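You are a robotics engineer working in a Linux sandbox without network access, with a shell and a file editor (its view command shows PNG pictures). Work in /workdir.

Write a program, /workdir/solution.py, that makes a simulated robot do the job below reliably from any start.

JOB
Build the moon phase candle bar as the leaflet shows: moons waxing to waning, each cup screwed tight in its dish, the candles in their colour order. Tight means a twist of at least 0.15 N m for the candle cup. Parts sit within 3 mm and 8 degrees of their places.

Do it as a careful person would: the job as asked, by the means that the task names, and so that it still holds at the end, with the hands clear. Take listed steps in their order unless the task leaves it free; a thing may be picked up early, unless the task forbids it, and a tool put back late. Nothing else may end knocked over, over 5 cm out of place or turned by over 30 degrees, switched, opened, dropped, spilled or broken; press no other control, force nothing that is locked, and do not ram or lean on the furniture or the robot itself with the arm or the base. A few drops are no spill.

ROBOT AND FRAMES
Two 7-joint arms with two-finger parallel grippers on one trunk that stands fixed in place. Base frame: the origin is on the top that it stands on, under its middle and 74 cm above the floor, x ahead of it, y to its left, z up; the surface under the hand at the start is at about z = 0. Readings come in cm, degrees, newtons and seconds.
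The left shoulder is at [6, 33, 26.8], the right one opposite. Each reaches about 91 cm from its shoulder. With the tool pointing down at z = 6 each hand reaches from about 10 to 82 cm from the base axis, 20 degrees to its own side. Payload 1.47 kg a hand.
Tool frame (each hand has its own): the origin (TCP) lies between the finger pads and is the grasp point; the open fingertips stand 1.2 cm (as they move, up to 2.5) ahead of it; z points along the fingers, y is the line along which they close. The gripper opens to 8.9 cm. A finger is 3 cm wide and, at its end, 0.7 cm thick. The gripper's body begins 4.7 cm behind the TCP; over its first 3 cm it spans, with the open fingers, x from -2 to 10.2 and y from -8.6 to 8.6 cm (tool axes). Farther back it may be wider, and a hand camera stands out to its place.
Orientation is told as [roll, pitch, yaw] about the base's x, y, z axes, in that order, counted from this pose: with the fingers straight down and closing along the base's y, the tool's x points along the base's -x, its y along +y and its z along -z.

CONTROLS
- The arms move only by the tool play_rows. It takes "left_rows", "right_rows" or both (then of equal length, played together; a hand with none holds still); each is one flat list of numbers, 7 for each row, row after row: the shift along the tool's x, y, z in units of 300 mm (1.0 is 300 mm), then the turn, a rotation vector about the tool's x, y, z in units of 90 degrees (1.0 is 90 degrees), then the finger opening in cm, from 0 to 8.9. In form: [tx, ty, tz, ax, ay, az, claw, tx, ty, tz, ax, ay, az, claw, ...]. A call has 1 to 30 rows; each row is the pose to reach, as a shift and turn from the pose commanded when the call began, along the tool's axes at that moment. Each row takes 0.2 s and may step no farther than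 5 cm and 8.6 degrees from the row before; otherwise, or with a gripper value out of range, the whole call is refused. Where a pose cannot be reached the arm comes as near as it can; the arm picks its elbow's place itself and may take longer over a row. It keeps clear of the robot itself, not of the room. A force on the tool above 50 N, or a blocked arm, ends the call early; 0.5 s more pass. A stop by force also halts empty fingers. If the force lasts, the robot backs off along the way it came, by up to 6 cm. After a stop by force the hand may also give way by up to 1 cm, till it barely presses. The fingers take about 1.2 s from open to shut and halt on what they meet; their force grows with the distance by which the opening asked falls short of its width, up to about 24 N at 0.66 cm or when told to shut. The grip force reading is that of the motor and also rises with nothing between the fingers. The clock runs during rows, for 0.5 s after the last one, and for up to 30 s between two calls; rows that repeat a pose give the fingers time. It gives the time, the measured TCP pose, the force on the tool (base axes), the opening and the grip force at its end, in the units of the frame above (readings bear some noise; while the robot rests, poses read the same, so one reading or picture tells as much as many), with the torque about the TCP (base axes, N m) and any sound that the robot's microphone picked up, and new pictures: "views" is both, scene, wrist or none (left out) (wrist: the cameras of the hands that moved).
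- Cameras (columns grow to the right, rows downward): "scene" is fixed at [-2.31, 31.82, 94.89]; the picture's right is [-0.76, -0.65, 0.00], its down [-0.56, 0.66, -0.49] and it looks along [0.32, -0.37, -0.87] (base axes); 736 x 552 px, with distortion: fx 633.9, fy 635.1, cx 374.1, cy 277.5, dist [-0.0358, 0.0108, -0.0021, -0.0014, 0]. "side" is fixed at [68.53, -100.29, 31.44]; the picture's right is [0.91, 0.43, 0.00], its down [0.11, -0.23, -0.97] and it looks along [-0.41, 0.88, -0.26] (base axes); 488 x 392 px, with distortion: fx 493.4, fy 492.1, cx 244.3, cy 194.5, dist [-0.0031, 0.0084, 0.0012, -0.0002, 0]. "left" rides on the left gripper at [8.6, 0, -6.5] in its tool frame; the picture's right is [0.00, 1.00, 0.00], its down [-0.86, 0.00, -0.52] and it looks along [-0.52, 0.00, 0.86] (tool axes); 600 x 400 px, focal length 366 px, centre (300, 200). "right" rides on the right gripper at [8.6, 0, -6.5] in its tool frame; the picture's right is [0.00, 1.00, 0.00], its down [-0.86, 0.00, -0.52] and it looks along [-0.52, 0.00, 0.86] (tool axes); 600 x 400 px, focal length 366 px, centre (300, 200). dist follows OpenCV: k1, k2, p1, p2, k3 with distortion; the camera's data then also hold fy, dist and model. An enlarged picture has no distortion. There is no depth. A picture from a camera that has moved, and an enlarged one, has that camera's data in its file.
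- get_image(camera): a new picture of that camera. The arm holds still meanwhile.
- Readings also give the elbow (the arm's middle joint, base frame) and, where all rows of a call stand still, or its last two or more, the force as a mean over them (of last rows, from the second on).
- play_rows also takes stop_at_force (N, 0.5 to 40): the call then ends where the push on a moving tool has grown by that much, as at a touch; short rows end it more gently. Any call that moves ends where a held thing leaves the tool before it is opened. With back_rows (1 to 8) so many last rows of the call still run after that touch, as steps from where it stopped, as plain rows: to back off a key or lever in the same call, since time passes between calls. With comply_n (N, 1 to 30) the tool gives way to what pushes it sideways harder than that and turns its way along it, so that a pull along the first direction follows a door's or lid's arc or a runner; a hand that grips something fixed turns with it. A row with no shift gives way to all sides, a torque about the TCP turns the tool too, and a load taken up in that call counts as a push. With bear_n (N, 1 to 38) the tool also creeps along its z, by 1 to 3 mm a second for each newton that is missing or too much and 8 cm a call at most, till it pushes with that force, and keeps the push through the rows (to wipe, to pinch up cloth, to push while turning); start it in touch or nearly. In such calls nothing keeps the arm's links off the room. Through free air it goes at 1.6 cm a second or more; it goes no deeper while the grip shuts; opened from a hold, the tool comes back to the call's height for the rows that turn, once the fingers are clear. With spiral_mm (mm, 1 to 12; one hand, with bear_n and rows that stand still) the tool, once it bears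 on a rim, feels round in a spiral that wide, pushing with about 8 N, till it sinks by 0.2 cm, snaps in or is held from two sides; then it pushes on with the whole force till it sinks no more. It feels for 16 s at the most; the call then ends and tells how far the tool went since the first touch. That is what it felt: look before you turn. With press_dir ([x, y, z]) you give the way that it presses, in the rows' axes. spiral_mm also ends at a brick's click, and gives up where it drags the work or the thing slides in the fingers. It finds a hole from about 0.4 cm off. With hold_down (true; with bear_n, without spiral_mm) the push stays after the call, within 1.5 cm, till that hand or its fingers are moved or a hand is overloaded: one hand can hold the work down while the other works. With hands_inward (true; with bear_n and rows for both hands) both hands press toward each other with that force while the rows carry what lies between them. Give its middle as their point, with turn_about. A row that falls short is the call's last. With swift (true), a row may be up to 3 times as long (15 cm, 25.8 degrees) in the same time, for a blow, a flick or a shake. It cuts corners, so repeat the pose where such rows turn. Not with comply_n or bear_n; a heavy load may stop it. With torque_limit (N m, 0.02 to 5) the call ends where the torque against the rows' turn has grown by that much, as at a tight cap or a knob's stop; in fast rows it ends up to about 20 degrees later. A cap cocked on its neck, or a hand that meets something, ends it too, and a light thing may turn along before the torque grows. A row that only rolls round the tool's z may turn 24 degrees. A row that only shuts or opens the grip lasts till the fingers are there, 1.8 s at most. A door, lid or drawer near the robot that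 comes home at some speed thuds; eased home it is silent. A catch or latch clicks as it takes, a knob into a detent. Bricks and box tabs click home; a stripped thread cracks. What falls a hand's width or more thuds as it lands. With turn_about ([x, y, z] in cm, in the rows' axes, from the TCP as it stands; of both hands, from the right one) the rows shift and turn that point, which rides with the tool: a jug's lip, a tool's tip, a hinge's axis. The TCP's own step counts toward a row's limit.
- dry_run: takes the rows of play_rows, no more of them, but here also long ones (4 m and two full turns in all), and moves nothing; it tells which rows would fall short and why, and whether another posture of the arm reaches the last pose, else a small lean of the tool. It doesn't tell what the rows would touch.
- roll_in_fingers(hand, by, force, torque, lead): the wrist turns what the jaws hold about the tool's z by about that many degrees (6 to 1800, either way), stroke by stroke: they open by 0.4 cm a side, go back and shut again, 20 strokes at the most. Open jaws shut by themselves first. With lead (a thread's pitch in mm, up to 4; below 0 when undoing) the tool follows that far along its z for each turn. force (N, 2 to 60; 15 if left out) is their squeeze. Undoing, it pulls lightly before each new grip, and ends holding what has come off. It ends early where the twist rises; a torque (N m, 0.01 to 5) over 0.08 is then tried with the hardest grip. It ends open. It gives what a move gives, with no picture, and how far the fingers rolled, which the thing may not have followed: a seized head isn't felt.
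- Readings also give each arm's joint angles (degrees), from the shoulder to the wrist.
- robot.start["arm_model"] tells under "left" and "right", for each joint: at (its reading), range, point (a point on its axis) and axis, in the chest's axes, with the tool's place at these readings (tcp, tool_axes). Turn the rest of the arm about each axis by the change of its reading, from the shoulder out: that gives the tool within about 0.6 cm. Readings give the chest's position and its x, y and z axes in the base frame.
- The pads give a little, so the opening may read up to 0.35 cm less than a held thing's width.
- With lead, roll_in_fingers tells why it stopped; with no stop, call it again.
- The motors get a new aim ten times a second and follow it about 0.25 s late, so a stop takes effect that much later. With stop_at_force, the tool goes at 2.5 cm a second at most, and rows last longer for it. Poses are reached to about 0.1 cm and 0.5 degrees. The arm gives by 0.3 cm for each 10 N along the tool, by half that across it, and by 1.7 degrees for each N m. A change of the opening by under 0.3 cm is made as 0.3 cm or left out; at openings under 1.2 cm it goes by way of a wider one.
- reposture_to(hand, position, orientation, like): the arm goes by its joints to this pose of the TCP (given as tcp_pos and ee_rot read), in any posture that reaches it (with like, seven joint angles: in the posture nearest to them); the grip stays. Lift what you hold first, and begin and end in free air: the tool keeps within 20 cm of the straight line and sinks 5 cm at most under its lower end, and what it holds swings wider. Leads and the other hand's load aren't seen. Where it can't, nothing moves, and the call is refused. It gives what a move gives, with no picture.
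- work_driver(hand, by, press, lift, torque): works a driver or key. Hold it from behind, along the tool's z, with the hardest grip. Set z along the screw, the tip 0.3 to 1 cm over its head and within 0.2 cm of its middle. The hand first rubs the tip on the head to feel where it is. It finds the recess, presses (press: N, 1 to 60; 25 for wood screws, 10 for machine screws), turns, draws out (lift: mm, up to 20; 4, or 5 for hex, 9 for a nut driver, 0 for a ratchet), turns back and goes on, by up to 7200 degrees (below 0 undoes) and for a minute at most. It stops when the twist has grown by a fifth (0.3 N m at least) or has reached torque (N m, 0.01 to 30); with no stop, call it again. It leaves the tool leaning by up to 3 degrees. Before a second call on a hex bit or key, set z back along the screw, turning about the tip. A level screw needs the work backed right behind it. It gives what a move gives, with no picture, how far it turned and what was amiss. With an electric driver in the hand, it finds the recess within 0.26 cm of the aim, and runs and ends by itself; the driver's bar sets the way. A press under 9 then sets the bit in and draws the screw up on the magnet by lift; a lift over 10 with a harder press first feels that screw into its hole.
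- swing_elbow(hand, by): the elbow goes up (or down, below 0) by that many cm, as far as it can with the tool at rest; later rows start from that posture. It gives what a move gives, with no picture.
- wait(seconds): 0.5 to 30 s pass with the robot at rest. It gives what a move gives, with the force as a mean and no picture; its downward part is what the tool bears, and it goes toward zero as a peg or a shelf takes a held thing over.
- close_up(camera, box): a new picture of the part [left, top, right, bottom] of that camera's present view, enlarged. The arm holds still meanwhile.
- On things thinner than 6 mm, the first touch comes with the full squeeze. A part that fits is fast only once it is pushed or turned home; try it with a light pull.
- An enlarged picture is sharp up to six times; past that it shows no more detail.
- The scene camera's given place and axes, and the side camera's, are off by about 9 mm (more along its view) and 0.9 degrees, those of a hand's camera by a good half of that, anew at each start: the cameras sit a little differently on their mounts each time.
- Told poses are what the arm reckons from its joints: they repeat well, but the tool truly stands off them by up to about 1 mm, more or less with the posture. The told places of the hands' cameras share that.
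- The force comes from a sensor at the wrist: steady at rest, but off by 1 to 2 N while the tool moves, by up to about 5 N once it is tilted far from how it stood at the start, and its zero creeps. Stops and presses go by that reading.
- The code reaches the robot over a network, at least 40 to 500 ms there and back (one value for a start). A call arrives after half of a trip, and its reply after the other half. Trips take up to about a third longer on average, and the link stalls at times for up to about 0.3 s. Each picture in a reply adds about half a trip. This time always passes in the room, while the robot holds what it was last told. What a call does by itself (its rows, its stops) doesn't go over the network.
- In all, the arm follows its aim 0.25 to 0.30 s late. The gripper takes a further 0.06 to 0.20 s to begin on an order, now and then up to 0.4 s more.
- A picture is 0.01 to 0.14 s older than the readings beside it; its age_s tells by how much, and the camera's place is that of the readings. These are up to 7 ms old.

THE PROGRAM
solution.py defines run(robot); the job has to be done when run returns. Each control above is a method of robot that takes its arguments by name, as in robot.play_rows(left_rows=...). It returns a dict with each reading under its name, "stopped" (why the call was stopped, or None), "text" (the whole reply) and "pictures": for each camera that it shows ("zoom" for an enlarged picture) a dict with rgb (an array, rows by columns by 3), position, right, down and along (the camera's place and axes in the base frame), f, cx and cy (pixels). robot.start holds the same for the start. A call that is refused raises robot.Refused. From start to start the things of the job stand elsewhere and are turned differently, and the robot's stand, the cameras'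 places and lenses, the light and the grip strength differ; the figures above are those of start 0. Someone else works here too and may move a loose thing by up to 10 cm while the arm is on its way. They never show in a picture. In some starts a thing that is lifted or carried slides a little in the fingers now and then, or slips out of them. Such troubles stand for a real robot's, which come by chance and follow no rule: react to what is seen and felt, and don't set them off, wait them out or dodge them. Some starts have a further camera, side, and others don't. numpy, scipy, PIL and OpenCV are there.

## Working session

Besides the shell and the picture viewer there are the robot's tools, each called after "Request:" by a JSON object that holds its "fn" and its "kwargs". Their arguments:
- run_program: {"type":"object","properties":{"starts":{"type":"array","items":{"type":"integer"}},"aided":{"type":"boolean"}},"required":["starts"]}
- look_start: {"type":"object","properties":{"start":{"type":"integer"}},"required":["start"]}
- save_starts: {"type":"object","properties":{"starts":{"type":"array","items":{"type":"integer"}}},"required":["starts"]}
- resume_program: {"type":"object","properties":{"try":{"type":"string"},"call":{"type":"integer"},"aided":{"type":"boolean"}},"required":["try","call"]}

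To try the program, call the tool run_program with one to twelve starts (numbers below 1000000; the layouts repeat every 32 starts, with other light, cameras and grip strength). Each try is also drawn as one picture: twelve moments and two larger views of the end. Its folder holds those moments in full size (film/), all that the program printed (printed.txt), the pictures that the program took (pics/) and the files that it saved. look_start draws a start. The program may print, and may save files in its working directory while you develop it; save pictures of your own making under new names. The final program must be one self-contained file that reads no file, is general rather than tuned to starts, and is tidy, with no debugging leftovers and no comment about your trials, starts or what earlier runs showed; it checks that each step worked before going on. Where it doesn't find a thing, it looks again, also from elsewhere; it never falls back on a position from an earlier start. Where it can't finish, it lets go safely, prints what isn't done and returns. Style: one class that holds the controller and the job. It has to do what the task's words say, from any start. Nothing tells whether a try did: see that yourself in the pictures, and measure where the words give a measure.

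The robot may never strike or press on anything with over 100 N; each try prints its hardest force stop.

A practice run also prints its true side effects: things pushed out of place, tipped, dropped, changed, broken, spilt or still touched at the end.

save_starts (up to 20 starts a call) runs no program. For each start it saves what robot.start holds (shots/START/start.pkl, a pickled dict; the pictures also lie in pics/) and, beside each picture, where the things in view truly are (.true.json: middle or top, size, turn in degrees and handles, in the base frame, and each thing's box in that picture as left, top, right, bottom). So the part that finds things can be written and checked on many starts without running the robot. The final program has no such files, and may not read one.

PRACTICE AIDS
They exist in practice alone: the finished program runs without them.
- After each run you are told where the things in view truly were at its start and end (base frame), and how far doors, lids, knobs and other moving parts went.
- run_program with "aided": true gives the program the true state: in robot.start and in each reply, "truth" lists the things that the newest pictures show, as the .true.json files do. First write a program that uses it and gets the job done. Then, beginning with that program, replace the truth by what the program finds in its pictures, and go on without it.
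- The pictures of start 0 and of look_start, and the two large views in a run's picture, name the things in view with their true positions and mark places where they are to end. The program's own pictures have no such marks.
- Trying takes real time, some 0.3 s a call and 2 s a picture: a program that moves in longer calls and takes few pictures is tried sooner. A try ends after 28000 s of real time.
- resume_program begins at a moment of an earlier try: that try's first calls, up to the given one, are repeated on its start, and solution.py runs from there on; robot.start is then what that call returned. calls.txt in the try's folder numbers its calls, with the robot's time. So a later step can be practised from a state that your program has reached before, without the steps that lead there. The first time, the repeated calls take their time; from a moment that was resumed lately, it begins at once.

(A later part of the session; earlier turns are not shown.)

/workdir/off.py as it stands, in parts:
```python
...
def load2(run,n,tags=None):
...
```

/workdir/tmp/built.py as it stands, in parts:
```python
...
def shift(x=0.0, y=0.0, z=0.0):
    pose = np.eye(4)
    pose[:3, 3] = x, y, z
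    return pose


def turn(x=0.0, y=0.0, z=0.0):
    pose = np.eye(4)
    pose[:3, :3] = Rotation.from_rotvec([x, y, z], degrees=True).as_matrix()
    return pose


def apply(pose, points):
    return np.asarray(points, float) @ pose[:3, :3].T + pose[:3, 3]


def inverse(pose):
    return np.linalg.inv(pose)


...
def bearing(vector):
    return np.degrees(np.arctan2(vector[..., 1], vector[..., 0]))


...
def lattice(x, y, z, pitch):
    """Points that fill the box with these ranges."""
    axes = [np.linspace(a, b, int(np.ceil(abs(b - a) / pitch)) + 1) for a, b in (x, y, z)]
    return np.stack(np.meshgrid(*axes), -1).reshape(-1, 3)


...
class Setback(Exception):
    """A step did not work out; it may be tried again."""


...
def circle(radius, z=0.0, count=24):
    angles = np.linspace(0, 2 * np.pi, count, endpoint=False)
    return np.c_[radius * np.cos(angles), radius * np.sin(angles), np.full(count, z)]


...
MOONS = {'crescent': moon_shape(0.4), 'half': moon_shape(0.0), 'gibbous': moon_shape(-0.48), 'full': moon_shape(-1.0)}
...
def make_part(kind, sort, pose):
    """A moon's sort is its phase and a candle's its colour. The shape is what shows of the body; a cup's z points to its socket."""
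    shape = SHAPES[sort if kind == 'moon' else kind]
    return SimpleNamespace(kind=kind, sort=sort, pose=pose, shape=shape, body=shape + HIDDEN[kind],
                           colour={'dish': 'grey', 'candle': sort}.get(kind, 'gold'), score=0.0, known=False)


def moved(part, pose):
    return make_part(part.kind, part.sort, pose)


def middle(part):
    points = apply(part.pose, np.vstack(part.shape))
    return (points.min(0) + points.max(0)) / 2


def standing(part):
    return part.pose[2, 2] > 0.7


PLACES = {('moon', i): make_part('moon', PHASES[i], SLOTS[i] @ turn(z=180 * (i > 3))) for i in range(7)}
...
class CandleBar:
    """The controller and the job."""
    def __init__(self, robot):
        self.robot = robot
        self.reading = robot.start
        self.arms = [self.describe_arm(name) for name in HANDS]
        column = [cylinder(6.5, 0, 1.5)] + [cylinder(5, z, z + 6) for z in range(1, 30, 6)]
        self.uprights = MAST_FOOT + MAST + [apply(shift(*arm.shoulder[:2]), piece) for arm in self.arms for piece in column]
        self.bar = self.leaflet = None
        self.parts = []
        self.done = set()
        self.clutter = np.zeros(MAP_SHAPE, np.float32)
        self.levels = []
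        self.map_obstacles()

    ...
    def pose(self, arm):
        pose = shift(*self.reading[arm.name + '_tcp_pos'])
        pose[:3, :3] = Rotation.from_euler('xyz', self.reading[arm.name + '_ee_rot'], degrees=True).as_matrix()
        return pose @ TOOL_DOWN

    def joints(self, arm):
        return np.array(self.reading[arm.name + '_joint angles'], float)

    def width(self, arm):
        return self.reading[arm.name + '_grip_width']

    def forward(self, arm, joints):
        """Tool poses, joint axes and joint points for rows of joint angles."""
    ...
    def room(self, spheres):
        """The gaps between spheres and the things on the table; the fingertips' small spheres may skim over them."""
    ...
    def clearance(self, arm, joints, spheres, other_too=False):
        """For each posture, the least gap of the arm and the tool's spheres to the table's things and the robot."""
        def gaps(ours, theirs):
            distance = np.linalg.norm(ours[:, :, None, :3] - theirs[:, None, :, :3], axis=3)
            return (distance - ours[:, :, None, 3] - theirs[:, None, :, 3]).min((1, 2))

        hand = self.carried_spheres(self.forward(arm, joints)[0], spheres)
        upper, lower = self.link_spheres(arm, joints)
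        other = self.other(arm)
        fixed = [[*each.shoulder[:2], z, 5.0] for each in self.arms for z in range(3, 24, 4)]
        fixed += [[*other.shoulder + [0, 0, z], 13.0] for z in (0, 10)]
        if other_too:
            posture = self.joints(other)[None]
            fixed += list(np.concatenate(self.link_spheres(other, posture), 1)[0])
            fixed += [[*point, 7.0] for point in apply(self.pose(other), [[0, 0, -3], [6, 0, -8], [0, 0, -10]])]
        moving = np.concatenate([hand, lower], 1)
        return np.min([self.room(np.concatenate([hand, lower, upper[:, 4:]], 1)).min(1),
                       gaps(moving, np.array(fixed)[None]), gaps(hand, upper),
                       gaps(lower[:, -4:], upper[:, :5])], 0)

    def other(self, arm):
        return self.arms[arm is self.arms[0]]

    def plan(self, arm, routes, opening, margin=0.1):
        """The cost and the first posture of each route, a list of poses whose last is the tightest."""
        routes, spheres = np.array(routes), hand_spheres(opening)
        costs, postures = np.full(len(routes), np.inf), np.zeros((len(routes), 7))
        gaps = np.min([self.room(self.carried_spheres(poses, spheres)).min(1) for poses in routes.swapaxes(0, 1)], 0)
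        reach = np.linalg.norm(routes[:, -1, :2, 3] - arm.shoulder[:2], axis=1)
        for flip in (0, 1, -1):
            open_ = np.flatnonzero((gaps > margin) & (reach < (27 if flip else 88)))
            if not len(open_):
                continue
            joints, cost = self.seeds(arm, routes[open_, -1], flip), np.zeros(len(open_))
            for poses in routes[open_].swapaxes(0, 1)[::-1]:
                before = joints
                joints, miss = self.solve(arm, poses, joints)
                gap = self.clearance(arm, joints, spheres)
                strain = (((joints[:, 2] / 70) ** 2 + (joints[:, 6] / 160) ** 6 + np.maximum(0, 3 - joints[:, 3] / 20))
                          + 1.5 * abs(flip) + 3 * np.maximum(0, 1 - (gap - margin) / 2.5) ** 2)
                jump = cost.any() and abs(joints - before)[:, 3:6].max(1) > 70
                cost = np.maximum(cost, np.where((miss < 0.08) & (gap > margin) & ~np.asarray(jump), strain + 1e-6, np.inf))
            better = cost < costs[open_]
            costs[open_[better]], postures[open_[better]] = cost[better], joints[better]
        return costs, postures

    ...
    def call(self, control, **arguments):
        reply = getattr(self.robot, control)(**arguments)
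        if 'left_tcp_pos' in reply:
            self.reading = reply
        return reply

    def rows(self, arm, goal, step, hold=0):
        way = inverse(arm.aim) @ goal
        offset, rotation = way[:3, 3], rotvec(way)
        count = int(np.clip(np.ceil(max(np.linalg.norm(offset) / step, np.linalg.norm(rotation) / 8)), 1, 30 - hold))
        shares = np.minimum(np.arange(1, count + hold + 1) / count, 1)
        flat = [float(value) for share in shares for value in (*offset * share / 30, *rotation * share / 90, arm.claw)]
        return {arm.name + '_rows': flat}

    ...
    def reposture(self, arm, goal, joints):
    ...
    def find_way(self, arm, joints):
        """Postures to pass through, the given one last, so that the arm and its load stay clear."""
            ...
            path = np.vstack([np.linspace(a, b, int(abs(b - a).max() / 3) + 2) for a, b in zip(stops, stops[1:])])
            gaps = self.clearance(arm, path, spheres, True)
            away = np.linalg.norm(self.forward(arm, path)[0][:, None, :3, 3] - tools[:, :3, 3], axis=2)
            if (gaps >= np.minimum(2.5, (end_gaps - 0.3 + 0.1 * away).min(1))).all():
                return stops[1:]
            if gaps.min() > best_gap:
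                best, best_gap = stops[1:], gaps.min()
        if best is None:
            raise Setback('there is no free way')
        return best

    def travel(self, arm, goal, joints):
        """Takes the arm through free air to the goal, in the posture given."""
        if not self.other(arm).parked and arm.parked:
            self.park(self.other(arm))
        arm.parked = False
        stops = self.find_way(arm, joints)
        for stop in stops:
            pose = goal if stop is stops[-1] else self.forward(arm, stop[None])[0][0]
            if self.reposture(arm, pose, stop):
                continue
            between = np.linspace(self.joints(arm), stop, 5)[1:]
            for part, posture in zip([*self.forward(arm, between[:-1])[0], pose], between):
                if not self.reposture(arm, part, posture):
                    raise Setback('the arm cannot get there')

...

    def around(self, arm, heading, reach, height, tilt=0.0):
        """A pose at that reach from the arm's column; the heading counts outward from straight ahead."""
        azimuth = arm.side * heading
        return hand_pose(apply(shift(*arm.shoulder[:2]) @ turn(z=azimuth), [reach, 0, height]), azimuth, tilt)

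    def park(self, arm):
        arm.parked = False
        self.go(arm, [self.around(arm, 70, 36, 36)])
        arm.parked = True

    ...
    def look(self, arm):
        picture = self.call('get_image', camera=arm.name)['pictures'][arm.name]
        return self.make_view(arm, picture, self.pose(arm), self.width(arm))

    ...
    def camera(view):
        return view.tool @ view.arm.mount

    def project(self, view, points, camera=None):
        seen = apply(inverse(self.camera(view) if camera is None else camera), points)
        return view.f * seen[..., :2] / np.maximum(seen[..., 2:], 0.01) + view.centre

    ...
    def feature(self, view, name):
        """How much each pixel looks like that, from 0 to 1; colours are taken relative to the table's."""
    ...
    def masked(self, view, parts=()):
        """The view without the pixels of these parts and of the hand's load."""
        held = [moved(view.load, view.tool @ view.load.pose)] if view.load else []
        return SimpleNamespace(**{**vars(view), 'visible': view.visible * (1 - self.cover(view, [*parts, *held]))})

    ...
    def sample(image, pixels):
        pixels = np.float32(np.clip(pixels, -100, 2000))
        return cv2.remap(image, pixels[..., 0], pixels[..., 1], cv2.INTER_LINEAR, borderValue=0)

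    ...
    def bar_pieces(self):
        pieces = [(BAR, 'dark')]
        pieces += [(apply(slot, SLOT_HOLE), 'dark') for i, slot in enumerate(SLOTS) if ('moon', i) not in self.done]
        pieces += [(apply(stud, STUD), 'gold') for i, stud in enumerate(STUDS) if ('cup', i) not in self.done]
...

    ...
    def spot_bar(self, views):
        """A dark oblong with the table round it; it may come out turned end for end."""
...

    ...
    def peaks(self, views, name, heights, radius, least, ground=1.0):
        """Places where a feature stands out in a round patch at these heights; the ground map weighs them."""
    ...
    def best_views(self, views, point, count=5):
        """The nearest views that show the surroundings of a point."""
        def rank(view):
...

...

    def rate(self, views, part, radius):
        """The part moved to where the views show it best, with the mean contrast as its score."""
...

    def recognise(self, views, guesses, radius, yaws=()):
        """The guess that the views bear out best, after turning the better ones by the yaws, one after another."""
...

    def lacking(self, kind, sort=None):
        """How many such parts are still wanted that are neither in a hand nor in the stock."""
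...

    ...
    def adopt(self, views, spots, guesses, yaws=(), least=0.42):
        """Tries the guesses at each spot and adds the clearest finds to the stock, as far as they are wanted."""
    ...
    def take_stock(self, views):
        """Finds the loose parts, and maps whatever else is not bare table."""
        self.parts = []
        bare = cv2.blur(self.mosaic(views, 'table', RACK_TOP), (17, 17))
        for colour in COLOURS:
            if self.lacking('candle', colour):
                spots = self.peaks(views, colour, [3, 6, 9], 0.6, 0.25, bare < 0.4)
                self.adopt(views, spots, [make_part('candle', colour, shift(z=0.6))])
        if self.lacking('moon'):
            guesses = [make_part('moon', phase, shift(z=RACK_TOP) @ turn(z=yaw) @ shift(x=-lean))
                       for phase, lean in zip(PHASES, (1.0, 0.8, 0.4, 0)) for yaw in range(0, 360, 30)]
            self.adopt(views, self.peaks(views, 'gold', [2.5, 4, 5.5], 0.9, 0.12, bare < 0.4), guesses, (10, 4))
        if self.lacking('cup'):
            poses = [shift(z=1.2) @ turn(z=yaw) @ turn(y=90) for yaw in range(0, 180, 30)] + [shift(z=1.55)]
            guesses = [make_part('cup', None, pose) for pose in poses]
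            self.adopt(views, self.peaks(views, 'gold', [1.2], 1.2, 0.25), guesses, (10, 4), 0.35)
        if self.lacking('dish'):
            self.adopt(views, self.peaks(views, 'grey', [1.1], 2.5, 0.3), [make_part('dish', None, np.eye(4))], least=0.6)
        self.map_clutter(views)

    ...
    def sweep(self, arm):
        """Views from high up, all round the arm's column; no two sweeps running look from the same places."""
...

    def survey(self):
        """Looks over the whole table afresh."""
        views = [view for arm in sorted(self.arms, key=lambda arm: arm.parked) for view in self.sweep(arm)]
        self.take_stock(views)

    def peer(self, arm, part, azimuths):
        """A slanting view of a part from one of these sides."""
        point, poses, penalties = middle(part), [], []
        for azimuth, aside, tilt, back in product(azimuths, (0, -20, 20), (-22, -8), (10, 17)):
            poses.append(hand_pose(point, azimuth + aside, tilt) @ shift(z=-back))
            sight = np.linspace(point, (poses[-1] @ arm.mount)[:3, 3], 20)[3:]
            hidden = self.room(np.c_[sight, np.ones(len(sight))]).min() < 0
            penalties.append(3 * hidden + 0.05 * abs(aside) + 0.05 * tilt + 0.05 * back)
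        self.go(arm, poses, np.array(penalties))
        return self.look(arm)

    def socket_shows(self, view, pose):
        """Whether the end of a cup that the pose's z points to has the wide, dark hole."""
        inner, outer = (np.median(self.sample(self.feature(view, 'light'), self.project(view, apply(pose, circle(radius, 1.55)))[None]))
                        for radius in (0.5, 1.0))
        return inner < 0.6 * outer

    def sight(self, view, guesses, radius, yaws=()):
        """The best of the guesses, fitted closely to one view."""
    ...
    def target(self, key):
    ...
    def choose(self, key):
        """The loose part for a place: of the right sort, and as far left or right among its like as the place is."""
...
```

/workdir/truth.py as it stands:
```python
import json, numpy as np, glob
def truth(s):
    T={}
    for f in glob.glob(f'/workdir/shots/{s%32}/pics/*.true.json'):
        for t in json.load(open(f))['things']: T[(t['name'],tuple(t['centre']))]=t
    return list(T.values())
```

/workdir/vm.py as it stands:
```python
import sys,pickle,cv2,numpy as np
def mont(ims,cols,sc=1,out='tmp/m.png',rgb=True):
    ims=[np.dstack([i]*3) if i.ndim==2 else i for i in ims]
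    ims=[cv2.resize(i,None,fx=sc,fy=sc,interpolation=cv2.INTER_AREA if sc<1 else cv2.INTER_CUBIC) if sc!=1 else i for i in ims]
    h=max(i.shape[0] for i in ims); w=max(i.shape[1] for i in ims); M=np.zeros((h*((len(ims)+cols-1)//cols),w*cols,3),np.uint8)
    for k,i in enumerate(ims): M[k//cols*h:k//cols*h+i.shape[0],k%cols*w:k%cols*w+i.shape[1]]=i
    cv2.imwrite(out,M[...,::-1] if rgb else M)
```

```bash
cd /workdir && python - <<'EOF'
def sub(p,a,b):
    s=open(p).read(); assert a in s,(p,a); open(p,'w').write(s.replace(a,b))
def cut(p,start,end,new):
    s=open(p).read(); a=s.index(start); b=s.index(end,a) if end else len(s); open(p,'w').write(s[:a]+new+s[b:])
A,B,C,D,E,F=['src/%s.py'%n for n in 'a_head b_control c_vision d_stock e_survey f_job'.split()]
sub(A,'''    """A step did not work out; it may be tried again."""
''','''    """A step did not work out; it may be tried again after a fresh look."""


class Blocked(Setback):
    """The arm cannot take the planned posture; another one may do."""
''')
sub(A,"{'dish': 'grey', 'candle': sort}.get(kind, 'gold')","{'moon': 'gold', 'dish': 'grey', 'cup': 'brass'}.get(kind, sort)")
sub(B,"        self.done = set()\n","        self.done = set()\n        self.misses = []\n")
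sub(B,"for each in self.arms for z in range(3, 24, 4)]","for each in self.arms for z in range(3, 24, 4)]")
sub(B,"""        return np.min([self.room(np.concatenate([hand, lower, upper[:, 4:]], 1)).min(1),""","""        return np.min([self.room(np.concatenate([hand, lower, upper[:, 4:]], 1)).min(1),""")
sub(B,"[*each.shoulder[:2], z, 5.0]","[*each.shoulder[:2], z, 6.0]")
sub(B,"""            better = cost < costs[open_]
""","""            cost += sum(8 * (abs(joints - posture).max(1) < 25) for each, posture in self.misses if each is arm)
            better = cost < costs[open_]
""")
sub(B,"""            raise Setback('there is no free way')
""","""            raise self.blocked(arm, joints, 'there is no free way')
""")
cut(B,"    def travel(self","    def around(self",'''    def blocked(self, arm, joints, why):
        """Notes a posture that later plans are to avoid."""
        self.misses.append((arm, joints))
        return Blocked(why)

    @staticmethod
    def insist(action):
        """Repeats an action that plans its own way, as long as it is only blocked."""
        for _ in range(5):
            try:
                return action()
            except Blocked:
                continue
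        return action()

    def swing(self, arm, start, end, goal=None, depth=5):
        """Goes from one posture to the next, in pieces so short that the robot has no other way to choose."""
        tools = self.forward(arm, np.linspace(start, end, 9))[0]
        bulge = np.linalg.norm(tools[:, :3, 3] - np.linspace(tools[0, :3, 3], tools[-1, :3, 3], 9), axis=1).max()
        sag = tools[[0, -1], 2, 3].min() - tools[:, 2, 3].min()
        lean = np.linalg.norm(tools[:, :3, 2] - np.linspace(tools[0, :3, 2], tools[-1, :3, 2], 9), axis=1).max()
        short = bulge < 7 and sag < 3 and lean < (0.15 if arm.load else 0.6)
        if (short or not depth) and self.reposture(arm, tools[-1] if goal is None else goal, end):
            return True
        halfway = (start + end) / 2
        return depth > 0 and self.swing(arm, start, halfway, None, depth - 1) and self.swing(arm, halfway, end, goal, depth - 1)

    def travel(self, arm, goal, joints, then=None):
        """Takes the arm through free air to the goal, in the posture given, and makes sure that it can go on from there."""
        if not self.other(arm).parked and arm.parked:
            self.park(self.other(arm))
        stops = self.find_way(arm, joints)
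        arm.parked = False
        if not all(self.swing(arm, self.joints(arm), stop, goal if stop is stops[-1] else None) for stop in stops):
            raise self.blocked(arm, joints, 'the arm cannot get there')
        if then is not None and 'fall short' in self.call('dry_run', **self.rows(arm, then, 1.0))['text']:
            raise self.blocked(arm, joints, 'the arm cannot get down there')

    def go(self, arm, goals, penalties=0.0):
        """Travels to the handiest of these poses."""
        def attempt():
            costs, postures = self.plan(arm, [[goal] for goal in goals], self.width(arm), margin=1.0)
            best = np.argmin(costs + penalties)
            if costs[best] == np.inf:
                raise Setback('a pose is out of reach')
            self.travel(arm, goals[best], postures[best])

        self.insist(attempt)

''')
sub(B,"self.go(arm, [self.around(arm, 70, 36, 36)])","self.go(arm, [self.around(arm, heading, 36, 36) for heading in (70, 100)], [0, 2])")

cut(E,"    def survey(self","    def peer(self",'''    def survey(self):
        """Looks over the whole table afresh."""
        views = [view for arm in sorted(self.arms, key=lambda arm: arm.parked) for view in self.sweep(arm)]
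        near = self.best_views(views, self.bar[:3, 3], 4)
        try:
            self.sight_bar(near)
        except Setback:
            bar = self.spot_bar(views)[1]
            self.sight_bar(self.best_views(views, bar[:3, 3], 4), max(bar, bar @ turn(z=180), key=lambda pose: pose[:3, 0] @ self.bar[:3, 0]))
        self.take_stock(views)

''')
cut(E,"    def socket_shows(self",None,'''    def sight(self, views, guesses, radius, yaws=()):
        """The best of the guesses, fitted closely to the views."""
        part = self.recognise(views, guesses, radius, yaws)
        if part.score < 0.45:
            raise Setback(f'the {part.kind} is not where it was')
        outline = [np.vstack(part.shape[1:]), part.shape[0]] if part.kind == 'moon' else part.shape
        flat = shift(*part.pose[:3, 3]) @ turn(z=bearing(part.pose[:3, 1]) - 90)
        pieces = [(apply(inverse(flat) @ part.pose, piece), part.colour) for piece in outline]
        fitted, _ = self.align(views, flat, pieces, (3, 2, 2), (0.3, 0.3, 0, 0, 0, 3 * bool(yaws)))
        return moved(part, fitted @ inverse(flat) @ part.pose)

    @staticmethod
    def cup_guesses(spot):
        poses = [shift(z=1.2) @ turn(z=yaw) @ turn(y=90) for yaw in range(0, 180, 20)] + [shift(z=1.55)]
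        return [make_part('cup', None, spot @ pose) for pose in poses]

    def thread_shows(self, view, pose):
        """Whether the end of a cup that the pose's z points to has the small, dark hole."""
        centres = lattice((-0.45, 0.45), (-0.45, 0.45), (1.55, 1.55), 0.05)[:, None]
        hole, face = (self.sample(self.feature(view, 'light'), self.project(view, apply(pose, centres + circle(radius, 0, 12))))
                      for radius in (0.12, 0.5))
        return (hole.mean(1) < 0.45 * np.percentile(face, 15, axis=1)).any()

    def inspect_cup(self, arm, cup):
        """Settles how a cup rests, from its side, and which end is the socket, from that end."""
        views = []
        for sides in ((90, 270), (0, 180), (0, 180)):
            axis = bearing(cup.pose[:3, 2]) + np.array(sides)
            views.append(self.peer(arm, cup, range(0, 360, 45) if standing(cup) else axis))
            cup = self.sight(views, self.cup_guesses(shift(*cup.pose[:2, 3])), 1.5, (7, 3))
            eye = (inverse(cup.pose) @ self.camera(views[-1]))[:3, 3]
            if len(views) > 1 and abs(eye[2]) - 1.55 > 0.55 * np.linalg.norm(eye):
                near_end = cup.pose @ turn(y=180 * (eye[2] < 0))
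                return moved(cup, near_end @ turn(y=180 * self.thread_shows(views[-1], near_end)))
        raise Setback('neither end of the cup can be seen')

    def inspect_moon(self, arm, moon):
        """Settles a moon's phase by its face."""
        view = self.peer(arm, moon, bearing(moon.pose[:3, 1]) + np.array([0, 180]))
        return self.sight([view], [make_part('moon', phase, moon.pose @ turn(z=yaw)) for phase in MOONS for yaw in (0, 180)], 1.5)

    def inspect(self, part):
        """Takes a closer look at a moon or a cup that is known only from afar."""
        if part.known or part.kind not in ('moon', 'cup'):
            return
        arms = sorted(self.arms, key=lambda arm: abs(np.linalg.norm((arm.shoulder - middle(part))[:2]) - 35) + 12 * arm.parked)
        for arm in arms:
            try:
                found = self.inspect_moon(arm, part) if part.kind == 'moon' else self.inspect_cup(arm, part)
                return vars(part).update(vars(found), known=True)
            except Setback:
                if arm is arms[-1]:
                    raise

    def sight_bar(self, views, guess=None):
        """Corrects the bar's pose; feeling for a hole may have dragged it a little."""
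        guess = self.bar if guess is None else guess
        tall = [PLACES[key] for key in self.done if key[0] in ('moon', 'candle')]
        best, most = None, 0.4
        for offset in [np.zeros(3), *circle(0.5, count=6), *circle(1.0, count=10), *circle(1.6, count=14)]:
            start = guess @ shift(*offset)
            clear = [self.masked(view, [moved(part, start @ part.pose) for part in tall]) for view in views]
            bar, agreement = self.align(clear, start, self.bar_pieces(), (8, 4, 2))
            if agreement > most:
                best, most = self.align(clear, bar, self.bar_pieces()[1:], (3, 2), (0.3, 0.3, 0, 0, 0, 1))[0], agreement
            if most > 0.65:
                break
        if best is None:
            raise Setback('the bar is not where it was')
        self.bar = best
''')
cut(D,"            poses = [shift(z=1.2) @ turn","        if self.lacking('dish')","""            self.adopt(views, self.peaks(views, 'gold', [1.2], 1.2, 0.2), self.cup_guesses(np.eye(4)), (7,))
""")
sub(A,"return part.pose[2, 2] > 0.7","return abs(part.pose[2, 2]) > 0.7")
EOF
cat > tmp/b.py <<'EOF'
exec(open('/workdir/off.py').read())
for n in range(12):
    c,V=load2('025',n,('fit',)); out=[]
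    for v in V:
        c.bar=v.bar; c.done=v.done; t=time.time(); ags=[]
        al=CandleBar.align
        def align(s,*a,**k):
            r=al(s,*a,**k); ags.append(r[1] if len(a[3])==3 else 0); return r
        c.align=lambda *a,**k: align(c,*a,**k)
        try: c.sight_bar([v]); ok=1
        except Setback: ok=0
        T=[t for t in v.truth if 'bar' in t['name']]; key=(v.step[:-1],int(v.step[-1]))
        e=np.hypot(*(apply(c.bar,[0,-.2,0])[:2]-T[0]['centre'][:2])) if T else -1
        if not ok or e>.35 or max(ags)<.5: out.append('%s@%d%s ag%.2f e%.1f'%(v.step,v.n,'L' if v.load else '',max(ags),e))
        if not v.load:
            s=c.rate([v],c.target(key),.3).score
            if s<.55: out.append('[%s@%d %.2f]'%(v.step,v.n,s))
    print(n,len(V),' | '.join(out))
EOF
time python tmp/b.py
```

```text
0 16 
1 25 [dish2@314 0.53]
2 16 
3 14 
4 32 [candle0@706 0.36] | [candle1@721 -0.00]
5 20 moon0@72L ag0.63 e0.4
6 21 moon6@206 ag0.49 e0.2
7 23 moon0@74L ag0.60 e0.4 | moon0@81 ag0.68 e0.4
8 25 dish0@311L ag0.49 e0.3 | dish0@391L ag0.46 e0.3 | cup0@522 ag0.75 e0.8
9 27 [dish3@351 0.49]
10 24 moon0@72L ag0.74 e0.5 | moon0@79 ag0.69 e0.5
11 12 
real	0m38.482s
user	0m38.190s
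sys	0m0.368s
```

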